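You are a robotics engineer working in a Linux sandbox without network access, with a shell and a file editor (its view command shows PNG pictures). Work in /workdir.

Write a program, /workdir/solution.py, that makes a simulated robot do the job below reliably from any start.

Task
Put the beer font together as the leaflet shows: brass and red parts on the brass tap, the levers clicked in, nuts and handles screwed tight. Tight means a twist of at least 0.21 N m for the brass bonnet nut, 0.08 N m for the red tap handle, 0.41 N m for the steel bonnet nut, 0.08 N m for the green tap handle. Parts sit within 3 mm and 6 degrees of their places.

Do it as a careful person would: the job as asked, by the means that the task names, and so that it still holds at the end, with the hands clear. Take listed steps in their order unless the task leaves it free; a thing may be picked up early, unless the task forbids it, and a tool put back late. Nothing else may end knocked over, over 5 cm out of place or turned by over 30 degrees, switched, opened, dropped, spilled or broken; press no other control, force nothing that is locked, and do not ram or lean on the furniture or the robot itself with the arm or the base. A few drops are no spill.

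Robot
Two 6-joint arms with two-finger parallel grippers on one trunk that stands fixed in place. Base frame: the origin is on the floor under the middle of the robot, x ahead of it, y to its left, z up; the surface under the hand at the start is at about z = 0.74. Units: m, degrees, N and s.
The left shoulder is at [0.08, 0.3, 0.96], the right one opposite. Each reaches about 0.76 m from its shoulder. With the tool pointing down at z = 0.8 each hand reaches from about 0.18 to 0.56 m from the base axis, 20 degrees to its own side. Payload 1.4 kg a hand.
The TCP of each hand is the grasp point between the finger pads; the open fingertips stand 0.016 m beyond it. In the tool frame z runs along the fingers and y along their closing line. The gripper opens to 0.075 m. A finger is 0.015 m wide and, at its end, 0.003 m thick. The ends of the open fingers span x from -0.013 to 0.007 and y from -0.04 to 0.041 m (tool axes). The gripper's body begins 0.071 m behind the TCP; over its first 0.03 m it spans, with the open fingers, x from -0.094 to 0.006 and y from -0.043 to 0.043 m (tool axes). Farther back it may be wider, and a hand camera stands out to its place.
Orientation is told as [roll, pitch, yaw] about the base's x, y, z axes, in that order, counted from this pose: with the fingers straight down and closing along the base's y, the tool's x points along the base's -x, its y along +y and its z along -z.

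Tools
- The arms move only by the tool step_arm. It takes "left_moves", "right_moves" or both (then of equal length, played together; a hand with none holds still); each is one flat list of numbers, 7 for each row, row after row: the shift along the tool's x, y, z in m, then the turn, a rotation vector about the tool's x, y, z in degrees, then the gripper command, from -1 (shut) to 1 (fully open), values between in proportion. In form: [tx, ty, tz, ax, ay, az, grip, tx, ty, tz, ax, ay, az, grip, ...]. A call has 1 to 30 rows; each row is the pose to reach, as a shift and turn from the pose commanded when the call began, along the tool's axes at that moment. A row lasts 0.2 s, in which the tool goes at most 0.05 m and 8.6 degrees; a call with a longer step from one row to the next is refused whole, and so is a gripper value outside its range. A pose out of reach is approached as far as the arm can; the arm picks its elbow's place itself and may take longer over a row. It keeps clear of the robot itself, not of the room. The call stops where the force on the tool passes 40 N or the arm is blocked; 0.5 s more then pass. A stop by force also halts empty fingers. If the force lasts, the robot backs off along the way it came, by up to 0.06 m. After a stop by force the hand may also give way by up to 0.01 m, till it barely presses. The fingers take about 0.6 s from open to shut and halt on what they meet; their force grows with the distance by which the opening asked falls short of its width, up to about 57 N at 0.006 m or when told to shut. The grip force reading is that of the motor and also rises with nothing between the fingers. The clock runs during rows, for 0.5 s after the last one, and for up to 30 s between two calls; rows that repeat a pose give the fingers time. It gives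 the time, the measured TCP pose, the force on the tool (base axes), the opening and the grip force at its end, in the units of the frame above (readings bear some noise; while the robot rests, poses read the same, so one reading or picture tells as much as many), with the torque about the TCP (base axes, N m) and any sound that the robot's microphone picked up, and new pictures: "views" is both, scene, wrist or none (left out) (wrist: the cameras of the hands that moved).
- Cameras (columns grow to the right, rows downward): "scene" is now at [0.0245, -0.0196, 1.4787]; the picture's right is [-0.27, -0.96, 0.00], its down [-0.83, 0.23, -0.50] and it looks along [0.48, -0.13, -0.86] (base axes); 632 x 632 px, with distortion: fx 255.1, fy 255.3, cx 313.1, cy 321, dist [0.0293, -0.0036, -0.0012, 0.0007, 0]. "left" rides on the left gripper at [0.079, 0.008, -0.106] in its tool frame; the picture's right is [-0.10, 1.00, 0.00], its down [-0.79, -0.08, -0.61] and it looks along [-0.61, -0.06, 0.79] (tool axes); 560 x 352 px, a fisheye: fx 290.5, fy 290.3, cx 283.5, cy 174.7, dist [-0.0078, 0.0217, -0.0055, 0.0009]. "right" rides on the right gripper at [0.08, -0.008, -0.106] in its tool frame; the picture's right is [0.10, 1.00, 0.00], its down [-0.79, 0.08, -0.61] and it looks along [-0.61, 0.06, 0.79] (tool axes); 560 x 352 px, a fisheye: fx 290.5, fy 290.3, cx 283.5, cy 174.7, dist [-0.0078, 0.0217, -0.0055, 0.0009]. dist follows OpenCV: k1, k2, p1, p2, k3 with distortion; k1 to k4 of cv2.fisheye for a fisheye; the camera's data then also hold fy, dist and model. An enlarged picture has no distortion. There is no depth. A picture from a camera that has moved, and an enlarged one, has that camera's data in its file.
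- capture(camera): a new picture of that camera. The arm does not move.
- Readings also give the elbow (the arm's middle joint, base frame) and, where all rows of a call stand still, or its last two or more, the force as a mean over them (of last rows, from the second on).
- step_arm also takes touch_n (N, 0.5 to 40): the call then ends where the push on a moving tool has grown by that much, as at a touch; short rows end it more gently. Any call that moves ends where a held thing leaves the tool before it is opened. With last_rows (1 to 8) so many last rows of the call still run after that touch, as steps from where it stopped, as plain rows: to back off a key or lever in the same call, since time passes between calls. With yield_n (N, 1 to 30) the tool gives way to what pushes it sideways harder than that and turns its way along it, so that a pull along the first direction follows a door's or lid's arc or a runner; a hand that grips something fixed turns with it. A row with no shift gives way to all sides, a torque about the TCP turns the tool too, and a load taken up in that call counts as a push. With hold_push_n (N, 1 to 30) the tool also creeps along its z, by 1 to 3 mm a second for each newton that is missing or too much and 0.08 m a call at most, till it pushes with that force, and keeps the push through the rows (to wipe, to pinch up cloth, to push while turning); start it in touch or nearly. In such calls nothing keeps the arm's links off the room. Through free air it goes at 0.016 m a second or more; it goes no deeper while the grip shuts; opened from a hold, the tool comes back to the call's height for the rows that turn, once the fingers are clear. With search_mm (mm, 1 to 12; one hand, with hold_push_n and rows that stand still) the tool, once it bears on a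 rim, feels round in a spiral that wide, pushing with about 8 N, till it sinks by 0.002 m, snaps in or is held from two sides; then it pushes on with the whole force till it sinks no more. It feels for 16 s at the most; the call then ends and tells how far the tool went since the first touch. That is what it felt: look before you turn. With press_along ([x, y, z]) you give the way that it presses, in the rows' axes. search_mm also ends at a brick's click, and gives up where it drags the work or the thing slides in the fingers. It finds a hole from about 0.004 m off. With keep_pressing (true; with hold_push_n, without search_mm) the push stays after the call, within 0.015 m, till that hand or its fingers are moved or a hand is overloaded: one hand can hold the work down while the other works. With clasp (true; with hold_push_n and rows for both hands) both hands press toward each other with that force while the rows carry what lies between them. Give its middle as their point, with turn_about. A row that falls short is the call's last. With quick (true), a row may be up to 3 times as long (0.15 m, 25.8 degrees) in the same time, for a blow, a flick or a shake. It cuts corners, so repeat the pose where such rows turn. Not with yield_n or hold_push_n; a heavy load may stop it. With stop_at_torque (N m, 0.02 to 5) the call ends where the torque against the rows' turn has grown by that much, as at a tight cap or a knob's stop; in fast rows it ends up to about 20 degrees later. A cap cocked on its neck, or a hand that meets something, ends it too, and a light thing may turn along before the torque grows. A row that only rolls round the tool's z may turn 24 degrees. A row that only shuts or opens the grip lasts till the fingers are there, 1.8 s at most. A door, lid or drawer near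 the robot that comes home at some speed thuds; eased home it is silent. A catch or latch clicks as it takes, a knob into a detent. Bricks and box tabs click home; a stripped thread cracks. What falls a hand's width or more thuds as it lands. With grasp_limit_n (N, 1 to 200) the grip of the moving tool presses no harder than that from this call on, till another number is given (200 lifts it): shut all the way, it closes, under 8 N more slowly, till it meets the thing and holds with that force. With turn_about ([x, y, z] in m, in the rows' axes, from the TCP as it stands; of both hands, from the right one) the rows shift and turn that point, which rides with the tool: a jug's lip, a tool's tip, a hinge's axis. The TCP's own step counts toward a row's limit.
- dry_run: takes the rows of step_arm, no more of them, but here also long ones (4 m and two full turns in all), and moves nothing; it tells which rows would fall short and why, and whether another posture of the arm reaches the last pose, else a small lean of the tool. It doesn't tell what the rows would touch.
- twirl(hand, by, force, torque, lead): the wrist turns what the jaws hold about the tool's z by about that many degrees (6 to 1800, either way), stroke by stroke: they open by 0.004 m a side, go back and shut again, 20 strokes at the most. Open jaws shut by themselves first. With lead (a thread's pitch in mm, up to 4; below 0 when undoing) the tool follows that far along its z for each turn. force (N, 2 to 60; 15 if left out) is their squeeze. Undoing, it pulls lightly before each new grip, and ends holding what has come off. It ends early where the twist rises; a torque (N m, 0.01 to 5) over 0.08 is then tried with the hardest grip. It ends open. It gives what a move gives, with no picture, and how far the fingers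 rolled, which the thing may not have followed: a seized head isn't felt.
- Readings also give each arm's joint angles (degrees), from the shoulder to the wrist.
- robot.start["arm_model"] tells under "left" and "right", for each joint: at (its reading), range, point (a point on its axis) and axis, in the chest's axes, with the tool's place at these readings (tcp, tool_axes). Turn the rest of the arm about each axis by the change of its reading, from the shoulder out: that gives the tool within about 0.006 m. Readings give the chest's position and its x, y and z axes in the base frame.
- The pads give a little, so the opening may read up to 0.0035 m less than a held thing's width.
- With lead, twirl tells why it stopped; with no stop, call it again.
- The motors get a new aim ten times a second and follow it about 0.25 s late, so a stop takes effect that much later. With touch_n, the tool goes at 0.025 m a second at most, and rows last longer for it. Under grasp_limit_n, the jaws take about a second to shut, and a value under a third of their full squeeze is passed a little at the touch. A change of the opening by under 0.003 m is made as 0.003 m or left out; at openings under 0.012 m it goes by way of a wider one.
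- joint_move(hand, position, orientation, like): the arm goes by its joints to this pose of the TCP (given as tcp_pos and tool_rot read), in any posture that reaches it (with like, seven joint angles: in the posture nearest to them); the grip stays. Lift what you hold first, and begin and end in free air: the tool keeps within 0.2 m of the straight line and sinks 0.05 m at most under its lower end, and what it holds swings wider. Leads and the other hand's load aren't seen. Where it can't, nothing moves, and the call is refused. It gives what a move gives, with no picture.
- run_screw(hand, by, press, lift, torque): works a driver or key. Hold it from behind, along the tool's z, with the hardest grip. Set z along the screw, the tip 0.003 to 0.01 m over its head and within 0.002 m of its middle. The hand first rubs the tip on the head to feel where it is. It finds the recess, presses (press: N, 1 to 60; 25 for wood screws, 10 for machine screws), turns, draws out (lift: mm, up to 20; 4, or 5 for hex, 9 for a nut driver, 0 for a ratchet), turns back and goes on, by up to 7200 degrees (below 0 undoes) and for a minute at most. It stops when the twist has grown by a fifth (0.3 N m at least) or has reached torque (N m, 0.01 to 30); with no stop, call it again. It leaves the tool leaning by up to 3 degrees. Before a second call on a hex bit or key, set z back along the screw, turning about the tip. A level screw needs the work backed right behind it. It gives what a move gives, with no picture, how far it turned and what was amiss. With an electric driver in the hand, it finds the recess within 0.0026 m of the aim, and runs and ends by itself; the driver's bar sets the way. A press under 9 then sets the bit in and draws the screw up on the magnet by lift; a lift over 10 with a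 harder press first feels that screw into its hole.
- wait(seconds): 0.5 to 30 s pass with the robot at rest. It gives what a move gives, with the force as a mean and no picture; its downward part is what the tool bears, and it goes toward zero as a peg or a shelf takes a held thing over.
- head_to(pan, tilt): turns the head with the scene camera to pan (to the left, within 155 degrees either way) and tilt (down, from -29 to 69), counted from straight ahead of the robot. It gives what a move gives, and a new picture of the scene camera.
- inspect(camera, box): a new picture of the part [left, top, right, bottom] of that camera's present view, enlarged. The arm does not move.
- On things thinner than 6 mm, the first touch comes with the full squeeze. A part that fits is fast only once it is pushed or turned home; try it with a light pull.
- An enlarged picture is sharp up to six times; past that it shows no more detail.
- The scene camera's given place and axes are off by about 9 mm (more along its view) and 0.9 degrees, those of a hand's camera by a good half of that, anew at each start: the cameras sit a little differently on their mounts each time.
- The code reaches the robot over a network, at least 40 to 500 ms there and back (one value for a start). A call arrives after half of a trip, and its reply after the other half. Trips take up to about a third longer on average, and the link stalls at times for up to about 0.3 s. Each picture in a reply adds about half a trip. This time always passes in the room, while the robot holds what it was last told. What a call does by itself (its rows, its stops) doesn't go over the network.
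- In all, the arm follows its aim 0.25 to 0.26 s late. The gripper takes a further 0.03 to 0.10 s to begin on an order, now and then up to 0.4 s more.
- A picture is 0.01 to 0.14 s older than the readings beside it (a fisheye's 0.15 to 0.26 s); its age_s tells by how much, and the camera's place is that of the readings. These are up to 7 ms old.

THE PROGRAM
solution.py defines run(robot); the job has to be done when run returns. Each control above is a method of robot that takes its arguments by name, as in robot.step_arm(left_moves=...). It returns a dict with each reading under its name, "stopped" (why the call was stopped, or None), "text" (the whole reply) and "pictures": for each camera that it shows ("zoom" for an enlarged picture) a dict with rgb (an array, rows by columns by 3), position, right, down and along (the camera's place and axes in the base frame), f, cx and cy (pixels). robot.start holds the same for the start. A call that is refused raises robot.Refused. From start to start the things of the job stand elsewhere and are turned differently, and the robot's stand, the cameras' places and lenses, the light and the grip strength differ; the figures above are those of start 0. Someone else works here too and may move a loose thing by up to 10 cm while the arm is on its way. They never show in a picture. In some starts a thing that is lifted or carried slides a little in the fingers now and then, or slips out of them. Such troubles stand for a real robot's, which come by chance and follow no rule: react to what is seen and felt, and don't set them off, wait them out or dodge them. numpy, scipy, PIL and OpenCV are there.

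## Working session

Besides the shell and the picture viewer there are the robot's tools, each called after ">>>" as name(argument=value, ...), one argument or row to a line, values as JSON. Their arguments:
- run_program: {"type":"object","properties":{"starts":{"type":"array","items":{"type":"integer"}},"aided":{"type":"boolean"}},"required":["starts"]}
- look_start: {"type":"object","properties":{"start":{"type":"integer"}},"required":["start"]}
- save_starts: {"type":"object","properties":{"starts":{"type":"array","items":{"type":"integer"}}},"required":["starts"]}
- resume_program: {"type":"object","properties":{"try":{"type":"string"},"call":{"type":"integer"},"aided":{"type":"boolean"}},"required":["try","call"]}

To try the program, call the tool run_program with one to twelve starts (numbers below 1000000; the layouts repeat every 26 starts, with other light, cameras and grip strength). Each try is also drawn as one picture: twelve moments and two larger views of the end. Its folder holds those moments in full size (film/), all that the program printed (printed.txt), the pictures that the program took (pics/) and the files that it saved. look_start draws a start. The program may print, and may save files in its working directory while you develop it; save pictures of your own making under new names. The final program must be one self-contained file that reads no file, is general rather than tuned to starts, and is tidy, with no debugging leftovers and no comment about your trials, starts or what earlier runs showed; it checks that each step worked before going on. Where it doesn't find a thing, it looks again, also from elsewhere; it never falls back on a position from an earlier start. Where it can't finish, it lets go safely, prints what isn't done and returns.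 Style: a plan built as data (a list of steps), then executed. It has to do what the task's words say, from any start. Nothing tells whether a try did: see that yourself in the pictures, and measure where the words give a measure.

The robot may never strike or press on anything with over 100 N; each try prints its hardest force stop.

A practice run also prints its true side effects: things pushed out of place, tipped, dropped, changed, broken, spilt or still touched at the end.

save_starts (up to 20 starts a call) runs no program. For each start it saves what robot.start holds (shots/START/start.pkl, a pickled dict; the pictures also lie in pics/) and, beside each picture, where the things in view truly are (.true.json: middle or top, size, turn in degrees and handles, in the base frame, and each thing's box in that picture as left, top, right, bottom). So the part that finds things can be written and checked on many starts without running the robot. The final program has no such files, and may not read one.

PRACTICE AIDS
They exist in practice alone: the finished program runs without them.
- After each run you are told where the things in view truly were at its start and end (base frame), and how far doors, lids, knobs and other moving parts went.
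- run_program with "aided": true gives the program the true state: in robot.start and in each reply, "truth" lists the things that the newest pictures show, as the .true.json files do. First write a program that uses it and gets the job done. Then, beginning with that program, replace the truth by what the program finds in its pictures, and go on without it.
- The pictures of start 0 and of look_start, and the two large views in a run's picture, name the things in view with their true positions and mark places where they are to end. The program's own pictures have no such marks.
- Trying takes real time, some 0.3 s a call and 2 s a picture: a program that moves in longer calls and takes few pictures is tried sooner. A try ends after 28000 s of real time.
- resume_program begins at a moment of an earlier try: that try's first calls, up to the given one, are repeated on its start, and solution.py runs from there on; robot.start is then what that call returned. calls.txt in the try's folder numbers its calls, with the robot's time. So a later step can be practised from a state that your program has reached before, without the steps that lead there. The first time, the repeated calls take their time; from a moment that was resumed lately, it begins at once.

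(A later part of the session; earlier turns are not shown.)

```bash
cd /workdir; cat src/h_job.py
```

```text
# ---------------------------------------------------------------------------------------------- the job

PARKED = {'left': pose([0.25, 0.55, 1.0], tool_axes(50 * DEG, 0)), 'right': pose([0.25, -0.55, 1.0], tool_axes(-50 * DEG, 0))}
FINE = (1.2 * MM, 0.5 * MM, 0.2 * MM)
ATTEMPTS = 8


def across(view, point):
    """Axes at a point whose z is a camera's line of sight."""
    return along(point, point - view.position)[:3, :3]


@dataclass
class Hold:
    """A part in a hand. Error is where the hand is seen to be at the tap, less where it is reckoned to be."""
    part: Part
    way: Way
    held: np.ndarray
    error: np.ndarray
    lead: np.ndarray = 0.0
    troubles: int = 0

    @property
    def frame(self):
        return shifted(self.way.hand.tool @ self.held, self.error)

    @property
    def load(self):
        points = apply(self.held, SKINS[self.part.kind][::3])
        return np.c_[points, np.zeros(len(points))]

    def tool_for(self, frame, rise=0.0):
        return shifted(frame @ inverse(self.held), UP * rise - self.error)


class Job:
    """The steps of the plan, and what they share."""

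    def __init__(self, robot):
        self.link = Link(robot)
        self.calibration = Calibration({side: Arm(robot.start, side) for side in PARKED})
        self.hands = [Hand(self.link, side, self.calibration) for side in PARKED]
        self.scene, self.head, self.hold, self.calibrated, self.attempt = Scene(), None, None, False, 0

    # ------------------------------------------------------------------ moving about

    def other(self, hand):
        return self.hands[hand is self.hands[0]]

    def busy(self, hand):
        return self.hold is not None and self.hold.way.hand is hand

    def make_room(self, hand, tools):
        """Park the other arm if it is near any of these poses."""
        other = self.other(hand)
        with_it, without = (hand.clearance(tools, hand.gap, solids) for solids in (other.solids(), []))
        if (with_it < np.minimum(without, 25 * MM)).any() and not self.busy(other):
            self.park(other)

    def travel(self, hand, goal, solids=None, margin=15 * MM):
        """Take a hand, with what it holds, along a free way to a pose."""
        other = self.other(hand)
        solids = self.scene.solids() if solids is None else solids
        load = self.hold.load if self.busy(hand) else None
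        way = hand.route(goal, hand.gap, solids + other.solids(), load, margin)
        if way is None and not self.busy(other) and not self.parked(other):
            way = other.route(PARKED[other.side], other.gap, self.scene.solids() + hand.solids())
            if way is not None:
                unhindered(other.follow(way))
                way = hand.route(goal, hand.gap, solids + other.solids(), load, margin)
        if way is None:
            way = hand.route(goal, hand.gap, solids + other.solids(), load, margin / 2)
        if way is None:
            raise Trouble('there is no free way')
        unhindered(hand.follow(way))

    def parked(self, hand):
        return np.linalg.norm((hand.tool - PARKED[hand.side])[:3, 3]) < 40 * MM

    def park(self, *hands):
        for hand in hands:
            if not self.parked(hand):
                self.travel(hand, PARKED[hand.side])

    # ------------------------------------------------------------------ getting to know the bench

    def prepare(self):
        """Find the font, calibrate both arms against the grain of the bench, and find the parts."""
        scene = self.scene
        if self.head is None:
            for hand in self.hands:
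                hand.move(shifted(hand.tool, UP * 0.08), 0.04)
                hand.move(PARKED[hand.side], 0.04)
            self.head = Head(self.link, self.calibration)
        scene.find_font(self.head)
        scene.map_bench(self.head, 1 * MM)
        solids = scene.solids() + [block(scene.font, (-250, -600, 0), (200, 600, 105))]
        for hand in self.hands:
            self.sight_bench_from(hand, calibration_poses(hand, scene, solids + self.other(hand).solids(), 16), solids)
        if self.calibration.fit(self.head.lens.told) > 0.8:
            self.calibration.sights.clear()
            raise Trouble('the pictures of the hands and of the head disagree')
        self.calibrated = True
        scene.find_font(self.head)
        scene.survey(self.head)

    def sight_bench_from(self, hand, tools, solids, wanted=9):
        """Collect sights of the bench from the first of some poses, the nearest each time, and from further ones if need be.

        The fingertips are in all of these pictures, and show how the camera sits on the hand.
        """
        waiting, spare, views = list(tools[:wanted]), list(tools[wanted:]), []
        while waiting:
            tool = waiting.pop(int(np.argmin(abs(hand.joints(np.array(waiting)) - hand.q).sum(1))))
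            self.travel(hand, tool, solids, 25 * MM)
            self.link.pause()
            view = hand.look()
            sight = sight_bench(self.scene.bench, view)
            if sight:
                self.calibration.sights.append((hand.side, hand.q, view, *sight))
                view.frame, view.screens = hand.mount, []
                views.append(view)
            elif spare:
                waiting.append(spare.pop(0))
        self.travel(hand, PARKED[hand.side], solids, 25 * MM)
        if len(views) < 6:
            raise Trouble(f'the {hand.side} camera sees too little of the bench')
        tips, _ = fit(views, fingertips(hand.gap), np.eye(4), freedom((4, 4, 5), axes=hand.mount[:3, :3]), blurs=(2.5 * MM, 1 * MM, 0.3 * MM), pull=0.001)
        self.calibration.tips[hand.side] = hand.mount, (inverse(hand.mount) @ tips)[:3, 3]

    # ------------------------------------------------------------------ on the bench

    def look_again(self, part):
        """Search the bench with the hands' cameras for a part that the head doesn't find."""
        scene = self.scene
        for side in (0.16, -0.16, 0.4, -0.4):
            hand, spot = self.hands[side < 0], apply(scene.font, [-0.02, side, 0])
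            self.park(self.other(hand))
            tool = overlook_pose(hand, spot, scene.solids() + self.other(hand).solids())
            if tool is None:
                continue
            self.travel(hand, tool)
            self.link.pause()
            views = [hand.look(spot + [x, y, 0], 0.13) for x in (-0.1, 0.1) for y in (-0.1, 0.1)]
            if scene.choose(part, scene.lying_loose(part, BenchMap(views, spot, (0.21, 0.21), 0.8 * MM)), 0.25):
                return
        raise Trouble('it is not found')

    def spot_on_bench(self, hand, part, frame):
        """The pose of a part that lies under a hand, near a guess, and how well it fits the picture."""
        self.link.pause()
        middle = MIDDLES[part.kind]
        view = hand.look(apply(frame, middle), 0.025 + middle[2])
        ray = unit(apply(frame, middle) - view.position)
        side = unit(np.cross(UP, ray))
        up = np.cross(ray, side)
        deep = np.array([1, 1, 0.2]) * up
        ways = [np.r_[3.5 * MM * side, 0, 0, 0], np.r_[3 * MM * deep / (deep @ up), 0, 0, 0]]
        if frame[2, 2] < 0.7:
            ways += [np.r_[0, 0, 0, 3 * DEG * UP], np.r_[0, 0, 0, 2 * DEG * frame[:3, 1]]]
        guesses = [frame]
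        if part.kind == 'lever':
            guesses += [turned(frame, apply(frame, middle), rotation(np.pi * axis)) for axis in (UP, frame[:3, 0])]
        fits = [fit([view], part.shape, guess, ways, middle, (1.4 * MM, 0.6 * MM, 0.25 * MM), cover=self.scene.things([part]), pull=0.008) for guess in guesses]
        return max(fits, key=lambda item: item[1] + 0.03 * (item is fits[0]))

    def fetch(self, part):
        """Pick a part up, unless it turns out to lie otherwise than its grip was chosen for."""
        if part.frame is None:
            self.look_again(part)
        way = Planner(self.hands, self.scene, part, self.attempt).way()
        if way.hand is None:
            self.scene.refute(part)
            raise Trouble('no hand can take it')
        hand, grip = way.hand, way.grip
        rise = HOVER * upward(way.source @ grip.tool)
        hand.open(grip.opening)
        self.make_room(hand, shifted(way.source @ grip.tool, [0 * rise, rise]))
        self.travel(hand, shifted(way.source @ grip.tool, rise))
        for _ in range(3):
            hand.come_down(shifted(way.source @ grip.tool, rise))
            frame, score = self.spot_on_bench(hand, part, way.source)
            if score < 0.28:
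                self.scene.refute(part)
                raise Trouble('it is not where it was seen')
            if frame[:3, 2] @ way.source[:3, 2] < 0.9:
                part.frame = rested(part.kind, frame, hand.camera(hand.tool)[:3, 3], solids_of(self.scene.supports()))
                return
            change, way.source = np.linalg.norm(apply(frame - way.source, grip.tool[:3, 3])), frame
            if change < 4 * MM:
                break
        goal = way.source @ grip.tool
        hand.come_down(shifted(goal, 0.6 * rise), hand.lead)
        hand.move(goal, 8 * MM)
        if np.linalg.norm((hand.tool - goal)[:3, 3]) > 2 * MM:
            hand.move(goal)
        self.grasp(part, way, way.source)
        hand.move(shifted(hand.tool, UP * 40 * MM), 8 * MM)
        self.check_hold()

    def grasp(self, part, way, frame):
        """Close the fingers on a part that is in a pose."""
        hand, grip = way.hand, way.grip
        hand.squeeze(FITTINGS[part.kind].squeeze)
        if abs(hand.gap - grip.width) > 5 * MM:
            self.scene.refute(part)
            raise Trouble('the fingers did not close on it')
        held = shifted(inverse(grip.tool), (inverse(hand.tool) @ frame @ grip.tool)[:3, 3] * [1, 0, 1])
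        part.frame, self.hold = None, Hold(part, way, held, np.zeros(3))

    def check_hold(self):
        hold = self.hold
        if abs(hold.way.hand.gap - hold.way.grip.width) > 5 * MM:
            self.hold = None
            raise Trouble('it slipped from the fingers')

    def lay_down(self, frame):
        """Set the held part down on the bench in a pose."""
        hold = self.hold
        hand, part = hold.way.hand, hold.part
        hold.error = np.zeros(3)
        goal = hold.tool_for(frame, 0.5 * MM)
        above = shifted(goal, UP * HOVER)
        self.make_room(hand, np.array([goal, above]))
        self.travel(hand, above)
        hand.come_down(above)
        self.check_hold()
        hand.move(goal, 6 * MM)
        hand.open(hold.way.grip.opening)
        part.frame, part.way, self.hold = frame, None, None
        hand.move(shifted(hand.tool, HOVER * upward(hand.tool)), 10 * MM)

    # ------------------------------------------------------------------ at the tap

    def post_spotter(self, hand, part, frame):
        """Bring the idle hand's camera to bear on a part at the tap. Returns that hand, or the head if it can't."""
        spotter, scene = self.other(hand), self.scene
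        marks = apply(frame, SKINS[part.kind])
        marks = marks[marks[:, 2] < frame[2, 3] + 25 * MM]
        point = scene.mount(part)[:3, 3] + UP * FITTINGS[part.kind].entry
        tool = spotter_pose(spotter, hand, point, marks, scene.solids_round(part), scene.solids(), self.attempt)
        if tool is None:
            return self.head
        if not np.allclose(tool, spotter.tool):
            self.travel(spotter, tool, margin=20 * MM)
        return spotter

    def register(self, view, part, frame, size=3.0):
        """Shift a picture's camera till the tap appears where it is reckoned to be; the part, at a pose, covers some of it."""
        mount, cover = self.scene.mount(part), [(part.shape, frame)] + self.scene.fixtures()[:1]
        ways = freedom((size, size, 0), axes=across(view, mount[:3, 3]))
        found, score = fit([view], self.scene.stack(part), mount, ways, blurs=(0.6 * size * MM, 0.6 * MM, 0.2 * MM), cover=cover, pull=0.002)
        if score < 0.2:
            raise Trouble('the tap is not clearly in sight')
        view.shift((mount - found)[:3, 3])
        return (mount - found)[:3, 3]

    def focus(self, part, frame):
        """The middle and the half size of what a picture of a part at the tap has to show."""
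        low = self.scene.mount(part)[:3, 3] - UP * 22 * MM
        high = frame[:3, 3] + UP * max(min(2 * MIDDLES[part.kind][2], 60 * MM), low[2] + 60 * MM - frame[2, 3])
        return (low + high) / 2, 0.5 * (high - low)[2] + 12 * MM

    def observe(self, spotter, size=1.5):
        """See where the held part is against its place on the tap; size is how far off the hand may be, in millimetres.

        The hand's own camera tells two directions, and the spotter's the one along the first one's line of sight.
        Between the flat pads the part can only slide or swing, which is believed if it fits clearly better.
        """
        hold, scene = self.hold, self.scene
        hand, part = hold.way.hand, hold.part
        self.link.pause()
        self.check_hold()
        own, side = (eye.look(*self.focus(part, hold.frame)) for eye in (hand, spotter))
        own.shift(hold.error)
        hold.error = hold.error + self.register(own, part, hold.frame, size)
        side.screens = screens = hand.screens(shifted(hand.tool, hold.error))
        self.register(side, part, hold.frame)
        side.screens = screens
        pinch, closing = UP * apply(hold.way.grip.tool, [0, 0, 9 * MM])[2], hand.tool[:3, 1]
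        ray = unit(np.cross(closing, np.cross(apply(hold.frame, pinch) - own.position, closing)))
        axes = np.c_[np.cross(closing, ray), closing, ray]

        def refit(frame, shift, turn, blurs):
            ways = freedom(shift, turn, axes)
            return fit([own, side], part.shape, frame, ways, pinch, blurs, cover=[(scene.stack(part), scene.mount(part))])

        still, slipped = refit(hold.frame, (0.4, 0, size), (0.5, 0.5, 0.5), FINE), refit(hold.frame, (2.5, 0, 3), (1.5, 6, 1.5), (2 * MM, *FINE))
        frame, _ = slipped if slipped[1] > still[1] + 0.05 else still
        deeper = ray * (ray @ (apply(frame, pinch) - apply(hold.frame, pinch)))
        own.shift(deeper)
        hold.error = hold.error + deeper
        frame, score = refit(frame, (0.3, 0, 0.3), (0.7, 1, 0.7), FINE[1:])
        if score < 0.2:
            raise Trouble('it is not clearly seen in the hand')
        hold.held = inverse(shifted(hand.tool, hold.error)) @ frame
        return inverse(hold.way.target) @ frame

    def line_up(self, spotter):
        """Bring the held part upright and in line, just over where it enters."""
        hold = self.hold
        hand, fitting, leads = hold.way.hand, FITTINGS[hold.part.kind], []
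        for _ in range(4):
            hand.come_down(hold.tool_for(hold.way.target, fitting.entry + 4 * MM), np.mean(leads or [hold.lead], 0))
            leads.append(hand.lead)
            seen = self.observe(spotter)
            if np.linalg.norm(apply(seen, UP * fitting.hole)[:2]) < 0.8 * MM and seen[2, 2] > np.cos(2.5 * DEG):
                break

    def lower(self, height, step):
        """Take the held part straight down to a height over the tap."""
        hold = self.hold
        hold.way.hand.move(shifted(hold.way.hand.tool, UP * (height - (hold.frame - hold.way.target)[2, 3])), step)

    def thread_on(self, spotter):
        """Lower the held part till it has entered, lining it up anew whenever it is held up."""
        hold = self.hold
        hand, fitting = hold.way.hand, FITTINGS[hold.part.kind]
        for attempt in range(5):
            self.line_up(spotter)
            self.lower(fitting.entry - 5 * MM, 2 * MM)
            seen = self.observe(spotter)
            if seen[2, 3] > fitting.entry - 2.5 * MM and np.linalg.norm(apply(seen, UP * fitting.hole)[:2]) < 2.5 * MM:
                hand.press(wiggle(2, 2 + attempt / 2))
                seen = self.observe(spotter)
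            if seen[2, 3] < fitting.entry - 2.5 * MM:
                return
        raise Trouble('it does not go on')

    def slide_home(self, spotter):
        """Take a part that has entered down to where it is let go."""
        fitting = FITTINGS[self.hold.part.kind]
        for attempt in range(3):
            self.lower(fitting.release, 4 * MM)
            if attempt:
                self.hold.way.hand.press(wiggle(2, 1 + attempt))
            if self.observe(spotter)[2, 3] < fitting.release + 2 * MM:
                return
        raise Trouble('it does not go all the way on')

    def click_in(self, spotter):
        """Push a lever that has entered home till it snaps. If nothing is heard, it has to stand a light pull."""
        hand, seat = self.hold.way.hand, FITTINGS['lever'].seat
        self.link.sounds.clear()
        self.lower(seat, 4 * MM)
        for force in (6, 10, 14, 18, 22):
            if not self.link.sounds:
                hand.press(wiggle(force, 1.5))
        if not self.link.sounds:
            hand.move(shifted(hand.tool, UP * 7 * MM), 2 * MM)
        if self.observe(spotter)[2, 3] > seat + 2 * MM:
            raise Trouble('it does not click in')

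    def put_on(self):
        """Carry the held part to its tap, put it on, let go and see that it is there."""
        hold = self.hold
        hand, part, target, fitting = hold.way.hand, hold.part, hold.way.target, FITTINGS[hold.part.kind]
        ready = hold.tool_for(target, fitting.ready)
        self.make_room(hand, np.array([ready, hold.tool_for(target, fitting.release) @ RETREAT]))
        part.way = hold.way
        self.travel(hand, shifted(ready, UP * 8 * MM))
        hand.come_down(ready)
        hold.lead = hand.lead
        self.check_hold()
        spotter = self.post_spotter(hand, part, hold.frame)
        self.observe(spotter, 3 + 2 * hold.troubles)
        self.thread_on(spotter)
        (self.click_in if part.kind == 'lever' else self.slide_home)(spotter)
        hand.open(hold.way.grip.width + 16 * MM)
        part.frame, part.fitted, self.hold = shifted(target, UP * resting_height(part)), True, None
        hand.move(hand.tool @ RETREAT, 10 * MM)
        self.confirm(part, [hand, spotter], resting_height(part))

    def height_on_tap(self, part, eyes, lowest, highest):
        """How high a part is seen on its tap, and how well it fits the pictures there."""
        mount, views, fits = self.scene.mount(part), [], []
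        self.link.pause()
        for eye in eyes:
            views.append(eye.look(*self.focus(part, shifted(mount, UP * highest))))
            views[-1].screens += [screen for hand in self.hands if hand is not eye for screen in hand.screens(hand.tool)]
            self.register(views[-1], part, shifted(mount, UP * lowest))
        for height in np.arange(lowest, highest, 2 * MM):
            ways = freedom((0.4, 0.4, 0.5), (1.5, 1.5, 0))
            fits.append(fit(views, part.shape, shifted(mount, UP * height), ways, blurs=FINE[1:], cover=[(self.scene.stack(part), mount)]))
        found, score = max(fits, key=lambda item: item[1] + 0.04 * (item is fits[0]))
        return (found - mount)[2, 3], score

    def confirm(self, part, eyes, height):
        seen, score = self.height_on_tap(part, eyes, height, height + 9 * MM)
        if score < 0.15 or seen > height + 2 * MM:
            raise Trouble('it is not seen in its place')
        part.way = None

    def look_on_tap(self, part):
        """After a mishap at the tap, see whether the part is on it. If it may not be home, take hold of it again."""
        way, fitting, rest = part.way, FITTINGS[part.kind], resting_height(part)
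        hand, tool = way.hand, way.target @ way.grip.tool
        hand.open(way.grip.width + 16 * MM)
        self.travel(hand, shifted(tool, UP * fitting.entry) @ RETREAT)
        eyes = [hand, self.post_spotter(hand, part, shifted(way.target, UP * rest))]
        height, score = self.height_on_tap(part, eyes, rest, fitting.entry + 3 * MM)
        if score > 0.36 or part.fitted:
            part.frame = shifted(way.target, UP * height)
            part.fitted = height < rest + 2 * MM and (part.fitted or part.kind != 'lever')
            if not part.fitted:
                hand.move(shifted(tool, UP * height) @ RETREAT)
                hand.move(shifted(tool, UP * height), 10 * MM)
                self.grasp(part, way, part.frame)
                self.lift_off()
        part.way = None

    def lift_off(self):
        """Raise the held part clear of the tap if it is on it."""
        hold = self.hold
        below = (hold.way.target - hold.frame)[:3, 3] + UP * FITTINGS[hold.part.kind].ready
        if hold.way.to_tap and np.linalg.norm(below[:2]) < 15 * MM and below[2] > 0:
            hold.way.hand.move(shifted(hold.way.hand.tool, UP * below[2]), 4 * MM)

    def fit(self, kind, tap):
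        """Put a part on its tap, if need be by way of a spot on the bench where it can be gripped anew."""
        part = self.scene.parts[kind, tap]
        if part.way is not None and self.hold is None:
            self.look_on_tap(part)
        for _ in range(12):
            if part.fitted:
                return
            if self.hold is None:
                self.fetch(part)
            elif self.hold.way.to_tap:
                self.put_on()
            else:
                self.lay_down(self.hold.way.target)
        raise Trouble('there is no good grip on it')

    # ------------------------------------------------------------------ screwing

    def embrace(self, part):
        """Bring open fingers round a part on its tap, and see from both ends of their stroke where its axis is.

        Returns the hand, its poses along the stroke, a point on the axis, and the lead that makes up for the arm's sag.
        """
        mount = self.scene.mount(part)[:3, 3]
        hand, held, headings = stroke_plan(self.hands, self.scene, part)
        arc = pose(part.frame[:3, 3], about(2, headings)) @ held
        hand.open(THREADS[part.kind, part.tap].width + 22 * MM)
        self.make_room(hand, arc)
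        self.travel(hand, arc[0] @ RETREAT)
        unhindered(hand.follow(shifted(line(hand.tool, arc[0], 10 * MM), UP * 2 * MM)))
        rows, shifts, leads = [], [], []
        for way in (arc, arc[::-1]):
            unhindered(hand.follow(shifted(way, UP * 2 * MM)))
            self.link.pause()
            view = hand.look(*self.focus(part, part.frame))
            rows.append(across(view, mount).T[:2])
            shifts.append(rows[-1] @ self.register_whole(view, part))
            leads.append(hand.lead)
        error = np.linalg.lstsq(np.concatenate(rows + [0.2 * np.eye(3)]), np.concatenate(shifts + [np.zeros(3)]), rcond=None)[0]
        return hand, shifted(arc, -error - UP * (part.frame[2, 3] - mount[2])), mount - error, np.mean(leads, 0)

    def screw(self, kind, tap):
        """Run a part down its thread stroke by stroke, backing it off if it jams on the way, and tighten it."""
        part, fitting, thread = self.scene.parts[kind, tap], FITTINGS[kind], THREADS[kind, tap]
        hand, arc, centre, lead = self.embrace(part)
        mount, depth = self.scene.mount(part), fitting.release - fitting.seat
        sink = depth / (2 * np.pi * thread.turns) * np.linalg.norm(rotation_vector(inverse(arc[0])[:3, :3] @ arc[:, :3, :3]), axis=1)
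        height, twists, jams = (part.frame - mount)[2, 3], [], 0
        for count in range(int(2 * depth / sink[-1]) + 4):
            stroke = shifted(arc, UP * (height - sink[:, None] - (count < 2) * 1.5 * MM))
            stop = self.turn(hand, thread, stroke, lead)
            height = max(height - sink[np.linalg.norm(stroke - hand.tool, axis=(1, 2)).argmin()], fitting.seat)
            part.frame = shifted(mount, UP * height)
            jams = jams + 1 if stop and height > fitting.seat + 0.4 * depth else 0
            if jams == 2:
                self.turn(hand, thread, stroke[::-1], lead)
                height, jams = min(height + sink[-1], fitting.release), 0
            elif height == fitting.seat or stop and not jams:
                squeeze = thread.squeezes[min(len(twists) + 1, len(thread.squeezes) - 1)]
                twists.append(self.tighten(hand, thread, squeeze, shifted(arc[0], UP * height), centre, lead))
                if twists[-1] > thread.aim or len(twists) > 2 and min(twists[-2:]) > thread.needed + 0.1:
                    break
        else:
            raise Trouble('it does not get tight')
        hand.move(hand.tool @ RETREAT, 10 * MM)
        self.confirm(part, [hand, self.post_spotter(hand, part, part.frame)], fitting.seat)

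    def turn(self, hand, thread, stroke, lead):
        """One quick stroke with a light grip. Returns whether the twist cut it short."""
        unhindered(hand.follow(stroke[0], lead))
        hand.squeeze(thread.squeezes[0])
        if abs(hand.gap - thread.width) > 5 * MM:
            raise Trouble('the fingers did not close on it')
        stop = hand.follow(stroke[1:], lead, stop_at_torque=thread.stop)
        hand.open(thread.width + 12 * MM)
        return bool(stop)

    def register_whole(self, view, part):
        """By how much a picture's camera is off, judged from the tap with a part on it."""
        mount = self.scene.mount(part)
        shape = self.scene.stack(part) + raised(part.shape, (part.frame - mount)[2, 3] / MM)
        found, score = fit([view], shape, mount, freedom((3, 3, 0), axes=across(view, mount[:3, 3])), blurs=(2 * MM, 0.6 * MM, 0.2 * MM), pull=0.002)
        if score < 0.2:
            raise Trouble('the tap is not clearly in sight')
        return (mount - found)[:3, 3]

    def tighten(self, hand, thread, squeeze, tool, centre, lead):
        """Turn on in small steps with a firm grip. Returns the greatest twist that was read over two steps running."""
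        unhindered(hand.follow(tool, lead))
        hand.squeeze(squeeze)
        before = greatest = 0.0
        for angle in np.radians(range(3, 43, 3)):
            stop = hand.follow([turned(tool, centre, about(2, -angle))] * 2, lead)
            twist = (hand.reading('wrist_torque') + np.cross(hand.tool[:3, 3] - centre, hand.reading('contact_force')))[2]
            before, greatest = twist, max(greatest, min((before + twist) / 2, before + 0.1))
            if stop or greatest > thread.aim:
                break
        hand.open(thread.width + 14 * MM)
        return greatest

    # ------------------------------------------------------------------ the whole

    def finish(self):
        self.park(*self.hands)

    def bear(self, action, *arguments):
        """Do something; returns the trouble that it ran into, or None."""
        try:
            action(*arguments)
        except (Trouble, self.link.robot.Refused, ValueError) as trouble:
            return trouble
        return None

    def withdraw(self, hand):
        """Open a hand that carries nothing, and take it away."""
        if hand.grip == -1 and not self.busy(hand):
            hand.open(hand.gap + 16 * MM)
        if not self.parked(hand) and hand.clearance(hand.tool[None], hand.gap, self.scene.solids())[0] < 15 * MM:
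            hand.move(hand.tool @ RETREAT, 10 * MM)

    def recover(self, giving_up):
        """Get ready for another attempt: keep a held part once; otherwise put it back, clear the view and look anew."""
        hold = self.hold
        if hold is not None:
            hold.troubles += 1
            self.bear(self.lift_off)
            if hold.troubles == 1 and not giving_up:
                return
            self.bear(self.lay_down, hold.way.source)
        for action in (self.withdraw, self.park, self.park) if self.scene.font is not None else ():
            for hand in self.hands:
                self.bear(action, hand)
        if self.calibrated and not giving_up:
            self.bear(self.scene.survey, self.head)

    def execute(self, plan):
        for done, (action, *arguments) in enumerate(plan):
            for self.attempt in range(ATTEMPTS):
                trouble = self.bear(getattr(self, action), *arguments)
                if trouble is None:
                    break
                print(f'{describe(action, *arguments)}: {trouble}')
                self.recover(self.attempt == ATTEMPTS - 1)
            else:
                print('Not done: ' + '; '.join(describe(*step) for step in plan[done:]))
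                return
        print('The beer font is put together.')


def resting_height(part):
    """Where a part comes to rest on its tap when it is let go."""
    return FITTINGS[part.kind].release if part.screwed else FITTINGS[part.kind].seat


def wiggle(down, sideways):
    """Forces that push down while they circle twice."""
    angles = np.linspace(0, 4 * np.pi, 9)
    return [(0, 0, -down)] + list(np.c_[sideways * np.cos(angles), sideways * np.sin(angles), np.full(9, -down)]) + [(0, 0, -down)]


def describe(action, *part):
    return f'{action} the {Part(*part)}' if part else action


TAP_STEPS = [('fit', 'lever'), ('fit', 'ring'), ('fit', 'nut'), ('screw', 'nut'), ('fit', 'collar'), ('fit', 'handle'), ('screw', 'handle')]
PLAN = [
    ('prepare',),
    ('fit', 'badge', 'brass'),
    ('fit', 'badge', 'steel'),
    *[(action, kind, tap) for tap in ('brass', 'steel') for action, kind in TAP_STEPS],
    ('finish',),
]


def run(robot):
    Job(robot).execute(PLAN)
```

```bash
cd /workdir; cat src/a_core.py src/b_calib.py
```

```text
"""Assemble a two-tap beer font with two arms.

The robot maps the bench with its head camera, calibrates both arms against that map, and then works
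through PLAN. Lengths are in metres and angles in radians unless a name says otherwise. A pose is a
4 x 4 matrix in the base frame.
"""
import contextlib
import itertools
from dataclasses import dataclass

import cv2
import numpy as np
from scipy import ndimage
from scipy.optimize import least_squares
from scipy.spatial import ConvexHull
from scipy.spatial.distance import cdist
from scipy.spatial.transform import Rotation

MM = 0.001
DEG = np.pi / 180
TABLE = 0.74
UP = np.array([0.0, 0.0, 1.0])
TOOL_DOWN = np.diag([-1.0, 1.0, -1.0])
FULL_GAP = 0.075


class Trouble(Exception):
    """A step did not work out."""


# ---------------------------------------------------------------------------------------------- geometry

def unit(v):
    v = np.asarray(v, float)
    return v / np.maximum(np.linalg.norm(v, axis=-1, keepdims=True), 1e-12)


def wrap(angle):
    return (angle + np.pi) % (2 * np.pi) - np.pi


def rotation(vector):
    return Rotation.from_rotvec(np.array(vector, float)).as_matrix()


def rotation_vector(matrix):
    return Rotation.from_matrix(matrix).as_rotvec()


def about(axis, angle):
    """Rotation matrices about the coordinate axis 0, 1 or 2, for any array of angles."""
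    angle = np.asarray(angle, float)
    i, j = (axis + 1) % 3, (axis + 2) % 3
    out = np.zeros(angle.shape + (3, 3))
    out[..., axis, axis] = 1
    out[..., i, i] = out[..., j, j] = np.cos(angle)
    out[..., j, i] = np.sin(angle)
    out[..., i, j] = -np.sin(angle)
    return out


def pose(position=(0, 0, 0), axes=np.eye(3)):
    position, axes = np.asarray(position, float), np.asarray(axes, float)
    out = np.zeros(np.broadcast_shapes(position.shape[:-1], axes.shape[:-2]) + (4, 4))
    out[..., :3, :3], out[..., :3, 3], out[..., 3, 3] = axes, position, 1
    return out


def small_pose(six):
    return pose(six[:3], rotation(six[3:]))


def inverse(frame):
    back = np.swapaxes(frame[..., :3, :3], -1, -2)
    return pose(-np.einsum('...ij,...j->...i', back, frame[..., :3, 3]), back)


def apply(frame, points):
    """Points (n x 3, or one) carried by one pose or by each of many."""
    points = np.asarray(points, float)
    if points.ndim == 1:
        return frame[..., :3, :3] @ points + frame[..., :3, 3]
    return points @ np.swapaxes(frame[..., :3, :3], -1, -2) + frame[..., None, :3, 3]


def shifted(frame, shift):
    return pose(frame[..., :3, 3] + shift, frame[..., :3, :3])


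def turned(frame, centre, matrix):
    return pose(centre + np.einsum('...ij,...j->...i', matrix, frame[..., :3, 3] - centre), matrix @ frame[..., :3, :3])


def along(position, axis):
    """A pose whose z axis is the given one."""
    axis = unit(axis)
    side = unit(np.cross(UP if abs(axis[2]) < 0.7 else [1, 0, 0], axis))
    return pose(position, np.array([np.cross(side, axis), side, axis]).T)


def tool_axes(heading, lean):
    """The fingers lean from straight down toward the heading; they close along a level line."""
    return about(2, heading) @ about(1, -np.asarray(lean)) @ TOOL_DOWN


def line(start, end, step=0.02, turn=6 * DEG):
    """Evenly spaced poses after start, up to end."""
    shift, spin = end[:3, 3] - start[:3, 3], rotation_vector(end[:3, :3] @ start[:3, :3].T)
    count = int(max(1, np.ceil(np.linalg.norm(shift) / step), np.ceil(np.linalg.norm(spin) / turn)))
    share = np.arange(1, count + 1)[:, None] / count
    return pose(start[:3, 3] + share * shift, rotation(share * spin) @ start[:3, :3])


class Arm:
    """Closed-form kinematics: a turning base, three parallel pitch joints and a two-joint wrist."""
    JOINTS = [0, 1, 3, 4, 5, 6]
    HOME = np.radians([0, 0, 90, 90, 90, 0])

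    def __init__(self, start, side):
        model = start['arm_model'][side]
        at = np.radians(model['at'])[self.JOINTS]
        axes = unit(np.array(model['axis'])[self.JOINTS])
        points = np.array(model['point'])[self.JOINTS] + np.round(start['chest position'], 3)
        self.limits = np.radians(model['range'])[self.JOINTS]
        frame, home_points, home_axes = np.eye(4), [], []
        for point, axis, change in zip(points, axes, self.HOME - at):
            home_points.append(apply(frame, point))
            home_axes.append(frame[:3, :3] @ axis)
            frame = frame @ turned(np.eye(4), point, rotation(axis * change))
        base, shoulder, elbow, knuckle, side_joint, roll_joint = home_points
        wrist = np.array([roll_joint[0], base[1], side_joint[2]])
        flat = np.array([1, 0, 1])
        self.signs = np.sign([home_axes[0][2], home_axes[4][0], home_axes[5][2]])
        self.base = base
        self.links = [(b - a) * flat for a, b in zip((base, shoulder, elbow, knuckle), (shoulder, elbow, knuckle, wrist))]
        self.reach = TOOL_DOWN.T @ ((apply(frame, np.array(model['tcp']) + np.round(start['chest position'], 3)) - wrist) * flat)

    def chain(self, q):
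        """The poses of the four links, at shoulder, elbow, knuckle and wrist, and the pose of the tool."""
        d = np.asarray(q) - self.HOME
        yaw = about(2, self.signs[0] * d[..., 0])
        pitch, place, links = 0 * d[..., 0], self.base, []
        for k, link in enumerate(self.links):
            pitch = pitch + (d[..., k] if k else 0)
            axes = yaw @ about(1, pitch)
            place = place + axes @ link
            links.append(pose(place, axes))
        axes = axes @ about(0, self.signs[1] * d[..., 4]) @ about(2, self.signs[2] * d[..., 5]) @ TOOL_DOWN
        return links, pose(place + axes @ self.reach, axes)

    def forward(self, q):
        return self.chain(q)[1]

    def levers(self, q):
        """The lever of the hand's weight about each joint."""
        links, tool = self.chain(q)
        weight = apply(tool, np.array([-0.03, 0, -0.13]))
        axes = [link[..., :3, 1] for link in links[:3]] + [self.signs[1] * links[3][..., :3, 0]]
        levers = [(np.cross(UP, weight - link[..., :3, 3]) * axis).sum(-1) for link, axis in zip(links, axes)]
        return np.stack([0 * levers[0], *levers, 0 * levers[0]], -1)

    def jacobian(self, q):
        """How the tool shifts and turns with each joint, for each of some postures."""
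        here, there = self.forward(q)[:, None], self.forward(q[:, None] + 1e-5 * np.eye(6))
        spin = (there @ inverse(here))[..., [2, 0, 1], [1, 2, 0]]
        return np.swapaxes(np.concatenate([(there - here)[..., :3, 3], spin], -1), 1, 2) / 1e-5

    def solve(self, tool):
        """Joint angles for tool poses; where the arm is too short, it stretches toward them."""
        wrist = apply(tool, -self.reach) - self.base
        yaw = np.arctan2(wrist[..., 1], wrist[..., 0])
        m = about(2, -yaw) @ tool[..., :3, :3] @ TOOL_DOWN
        pitch = np.arctan2(m[..., 0, 2], m[..., 2, 2])
        side = np.arcsin(np.clip(-m[..., 1, 2], -1, 1))
        roll = np.arctan2(m[..., 1, 0], m[..., 1, 1])
        first, upper, fore, last = (link[2] + 1j * link[0] for link in self.links)
        span = wrist[..., 2] + 1j * np.hypot(wrist[..., 0], wrist[..., 1]) - first - last * np.exp(1j * pitch)
        cosine = (abs(span) ** 2 - abs(upper) ** 2 - abs(fore) ** 2) / (2 * abs(upper) * abs(fore))
        elbow = np.arccos(np.clip(cosine, -1, np.cos(4 * DEG))) - np.angle(fore / upper)
        shoulder = np.angle(span / (upper + fore * np.exp(1j * elbow)))
        return self.HOME + np.stack([self.signs[0] * yaw, shoulder, elbow, pitch - shoulder - elbow,
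                                     self.signs[1] * side, self.signs[2] * roll], -1)

    def slack(self, q):
        """The least angle left to a joint's limit or to a stretched elbow; negative where out of reach."""
        low = self.limits[:, 0].copy()
        low[2] = 34 * DEG
        return np.minimum(q - low, self.limits[:, 1] - q).min(-1)


class View:
    """A picture with its lens and its camera's pose (x right, y down, z along the view)."""

    def __init__(self, picture):
        self.rgb = np.ascontiguousarray(picture['rgb'])
        self.told = pose(picture['position'], Rotation.from_matrix(
            np.array([picture['right'], picture['down'], picture['along']]).T).as_matrix())
        self.frame = self.told
        self.focal = np.array([picture['f'], picture.get('fy', picture['f'])], float)
        self.centre = np.array([picture['cx'], picture['cy']], float)
        self.model = picture.get('model')
        self.dist = np.array(picture.get('dist', ()), float)
        self.fields, self.screens = {}, []

    @property
    def position(self):
        return self.frame[:3, 3]

    @property
    def size(self):
        return np.array(self.rgb.shape[1::-1])

    def shift(self, shift):
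        """Move the camera, and with it the things that block its view."""
        self.frame = shifted(self.frame, shift)
        self.screens = [np.c_[faces[:, :3], faces[:, 3] - faces[:, :3] @ shift] for faces in self.screens]

    def project(self, points, frame=None):
        frame = self.frame if frame is None else frame
        local = (points - frame[:3, 3]) @ frame[:3, :3]
        flat = local[..., :2] / np.maximum(local[..., 2:], 1e-4)
        r2 = (flat ** 2).sum(-1, keepdims=True)
        if self.model == 'fisheye':
            angle = np.arctan(np.sqrt(r2 + 1e-12))
            flat = flat * angle * np.polyval(np.r_[self.dist[::-1], 1], angle ** 2) / np.sqrt(r2 + 1e-12)
        elif self.model:
            k1, k2, p1, p2, k3 = self.dist
            x, y, r2 = flat[..., :1], flat[..., 1:], np.minimum(r2, 4)
            flat = flat * np.polyval([k3, k2, k1, 1], r2) + np.concatenate(
                [2 * p1 * x * y + p2 * (r2 + 2 * x * x), 2 * p2 * x * y + p1 * (r2 + 2 * y * y)], -1)
        return flat * self.focal + self.centre

    def rays(self, pixels):
        pixels = np.asarray(pixels, float)
        flat = (pixels - self.centre) / self.focal
        if self.model:
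            undistort = cv2.fisheye.undistortPoints if self.model == 'fisheye' else cv2.undistortPoints
            flat = undistort(flat.reshape(-1, 1, 2), np.eye(3), self.dist).reshape(pixels.shape)
        return unit(np.concatenate([flat, np.ones_like(flat[..., :1])], -1) @ self.frame[:3, :3].T)

    def on_level(self, pixels, height):
        return at_height(self.position, self.rays(pixels), height)

    def inside(self, pixels, margin=0):
        return ((pixels >= margin) & (pixels <= self.size - 1 - margin)).all(-1)


def at_height(origin, rays, height):
    return origin + rays * (height - origin[2]) / rays[..., 2:]


def sample(image, pixels):
    """Bilinear samples of an image at an array of pixel places."""
    flat = np.clip(pixels, -1e4, 1e4).reshape(-1, 2).astype(np.float32)
    padded = np.resize(flat, (-(-len(flat) // 1024), 1024, 2))
    out = cv2.remap(image, padded, None, cv2.INTER_LINEAR, borderMode=cv2.BORDER_REPLICATE)
    return out.reshape((-1,) + image.shape[2:])[:len(flat)].reshape(pixels.shape[:-1] + image.shape[2:])


# ---------------------------------------------------------------------------------------------- calibration

CAMERA_SLACK = np.array([3 * MM, 3 * MM, 5 * MM, 0.3 * DEG, 0.3 * DEG, 0.3 * DEG])
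HEAD_SLACK = 1.8 * CAMERA_SLACK
JOINT_SLACK = 3 * DEG
FLEX = np.array([0, 0.005, 0.02, 0.13, 0.12, 0])
FLEX_SLACK = np.array([1e-6, 0.01, 0.025, 0.05, 0.05, 1e-6])
GEAR_PLAY = np.radians([0.1, 0.08, 0.06, 0.1, 0.25, 0.15])


class BenchMap(View):
    """Pictures from one place laid flat on the bench, as if taken straight down: x grows upward, y to the left."""

    def __init__(self, views, middle, half, step):
        self.head, self.step, self.high = views[0].frame, step, np.add(middle[:2], half)
        rows, columns = 4 * (np.array(half) / step / 2).astype(int)
        self.points = self.place(np.stack(np.meshgrid(np.arange(columns), np.arange(rows)), -1))
        total, weight = np.zeros((rows, columns, 3), np.float32), np.zeros((rows, columns, 1), np.float32)
        for view in views:
            pixels = cv2.resize(view.project(cv2.resize(self.points, None, fx=0.25, fy=0.25)).astype(np.float32), (columns, rows))
            share = np.clip(np.minimum(pixels, view.size - 1 - pixels).min(-1, keepdims=True), 0, 20) * (view.focal[0] / 1000) ** 4
            total += cv2.remap(cv2.GaussianBlur(view.rgb, (0, 0), 0.5 * step * view.focal[0]), pixels, None, cv2.INTER_LINEAR) * share
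            weight += share
        eye, coarse = self.head[:3, 3], self.points[::4, ::4]
        blocked = screened(views[0].screens, coarse.reshape(-1, 3), eye).reshape(coarse.shape[:2])
        self.seen = cv2.erode(np.float32(weight[..., 0] > 0) * np.kron(~blocked, np.ones((4, 4), np.float32)), np.ones((9, 9), np.uint8))
        cy, cx = (self.high - eye[:2]) / step
        super().__init__(dict(rgb=total / np.maximum(weight, 1e-9), position=eye, right=(0, -1, 0), down=(-1, 0, 0), along=(0, 0, -1),
                              f=(eye[2] - TABLE) / step, cx=cx, cy=cy))

    def place(self, pixels):
        flat = self.high - self.step * np.asarray(pixels)[..., ::-1]
        return np.concatenate([flat, np.full_like(flat[..., :1], TABLE)], -1)


def grain(rgb):
    grey = np.log(rgb.astype(np.float32).mean(-1) + 10)
    return cv2.GaussianBlur(grey, (0, 0), 1.0) - cv2.GaussianBlur(grey, (0, 0), 6)


def looks_like_wood(rgb):
    red, green, blue = np.moveaxis(rgb.astype(np.float32) + 1, -1, 0)
    return (red > 45) & (red > 1.25 * blue) & (green > 0.45 * red) & (green < red)


def match_grain(bench, view, radius, frame):
    """Pixels of a hand camera's picture and the places on the bench map that show the same wood."""
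    offset = bench.points - frame[:3, 3]
    near = (offset @ frame[:3, 2] > 0.03) & (np.linalg.norm(offset, axis=-1) < 0.5)
    pixels = np.full(near.shape + (2,), -10, np.float32)
    pixels[near] = view.project(bench.points[near], frame)
    flat = cv2.remap(view.rgb, pixels, None, cv2.INTER_LINEAR)
    half, pitch = (24, 16) if radius > 10 else (16, 14)
    clean = cv2.blur(looks_like_wood(flat).astype(np.float32), (2 * half + 9, 2 * half + 9)) > 0.96
    mine, theirs = grain(flat), cv2.copyMakeBorder(grain(bench.rgb), *[radius] * 4, cv2.BORDER_CONSTANT)
    seen, places = [], []
    for row, column in half + pitch * np.argwhere(clean[half:-half:pitch, half:-half:pitch]):
        score = cv2.matchTemplate(theirs[row - half:row + half + 2 * radius + 1, column - half:column + half + 2 * radius + 1],
                                  mine[row - half:row + half + 1, column - half:column + half + 1], cv2.TM_CCOEFF_NORMED)
        _, best, _, (i, j) = cv2.minMaxLoc(score)
        if best > 0.55 and 0 < i < 2 * radius and 0 < j < 2 * radius:
            seen.append(pixels[row, column])
            places.append([column - radius + i + summit(score[j, i - 1:i + 2]), row - radius + j + summit(score[j - 1:j + 2, i])])
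    return np.reshape(seen, (-1, 2)), bench.place(np.reshape(places, (-1, 2)))


def summit(three):
    """Where the parabola through three evenly spaced values peaks, counted from the middle one."""
    before, middle, after = np.moveaxis(three, -1, 0)
    return np.clip(0.5 * (before - after) / np.minimum(before + after - 2 * middle, -1e-9), -0.5, 0.5)


def sight_bench(bench, view):
    """Matches between a hand camera's picture and the bench map that agree on one camera pose, or None."""
    change, slack = np.zeros(6), np.array([0.02] * 3 + [0.08] * 3)
    for radius, scales in ((36, (12, 4)), (9, (1.5,)), (4, (0.7,))):
        seen, places = match_grain(bench, view, radius, view.frame @ small_pose(change))
        if len(seen) < 15:
            return None
        for scale in scales:
            fit = least_squares(lambda x: np.r_[(view.project(places, view.frame @ small_pose(x)) - seen).ravel(), x / slack],
                                change, loss='cauchy', f_scale=scale, x_scale=slack)
            change = fit.x
    good = np.flatnonzero(np.linalg.norm(fit.fun[:-6].reshape(-1, 2), axis=1) < 1.0)
    if len(good) < max(30, 0.5 * len(seen)):
        return None
    good = good[np.linspace(0, len(good) - 1, min(len(good), 70)).astype(int)]
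    return seen[good], unit(places[good] - bench.position) @ bench.head[:3, :3]


class Calibration:
    """What is wrong in the readings: the joints' zeros, their give under the hand's weight, and the seats of the cameras."""

    def __init__(self, arms):
        self.arms = arms
        self.head, self.flex = np.zeros(6), FLEX
        self.zeros = {side: np.zeros(6) for side in arms}
        self.seats = {side: np.zeros(6) for side in arms}
        self.sights, self.tips = [], {}

    def error(self, side, q):
        """By how much the joints stand off their readings."""
        return self.zeros[side] + self.flex * self.arms[side].levers(q)

    def correction(self, side, q):
        """The pose that takes what rides on the hand from where it is read to where it is."""
        arm = self.arms[side]
        return arm.forward(q + self.error(side, q)) @ inverse(arm.forward(q))

    def fit(self, head_told):
        """Adjust all to the sights of the bench and to where each camera sees the tool's point; returns the root mean square miss in pixels."""
        sides = list(self.arms)
        slack = np.concatenate([HEAD_SLACK, FLEX_SLACK] + [np.r_[[JOINT_SLACK] * 6, CAMERA_SLACK]] * 2 + [GEAR_PLAY] * len(self.sights))
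        fixed = [(self.arms[side].levers(q), inverse(self.arms[side].forward(q)) @ view.told) for side, q, view, _, _ in self.sights]

        def misses(x):
            self.head, flex, *rest = (x * slack).reshape(-1, 6)
            self.flex, self.zeros, self.seats = FLEX + flex, dict(zip(sides, rest[0:4:2])), dict(zip(sides, rest[1:4:2]))
            head, seats, out = head_told @ small_pose(self.head), {side: small_pose(self.seats[side]) for side in sides}, []
            for (side, q, view, seen, rays), (levers, mount), play in zip(self.sights, fixed, rest[4:]):
                frame = self.arms[side].forward(q + self.zeros[side] + self.flex * levers + play) @ mount @ seats[side]
                out.append((view.project(at_height(head[:3, 3], rays @ head[:3, :3].T, TABLE), frame) - seen).ravel() / 0.6)
            out += [apply(mount @ seats[side], seen) / (0.1 * MM) for side, (mount, seen) in self.tips.items()]
            return np.concatenate(out + [x])

        start = np.concatenate([self.head, self.flex - FLEX] + [np.r_[self.zeros[s], self.seats[s]] for s in sides] + [np.zeros(6 * len(self.sights))])
        left = misses(least_squares(misses, start / slack, loss='soft_l1', f_scale=2, ftol=1e-4).x)
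        return 0.6 * np.sqrt(np.mean(left[:-len(slack)] ** 2))
```

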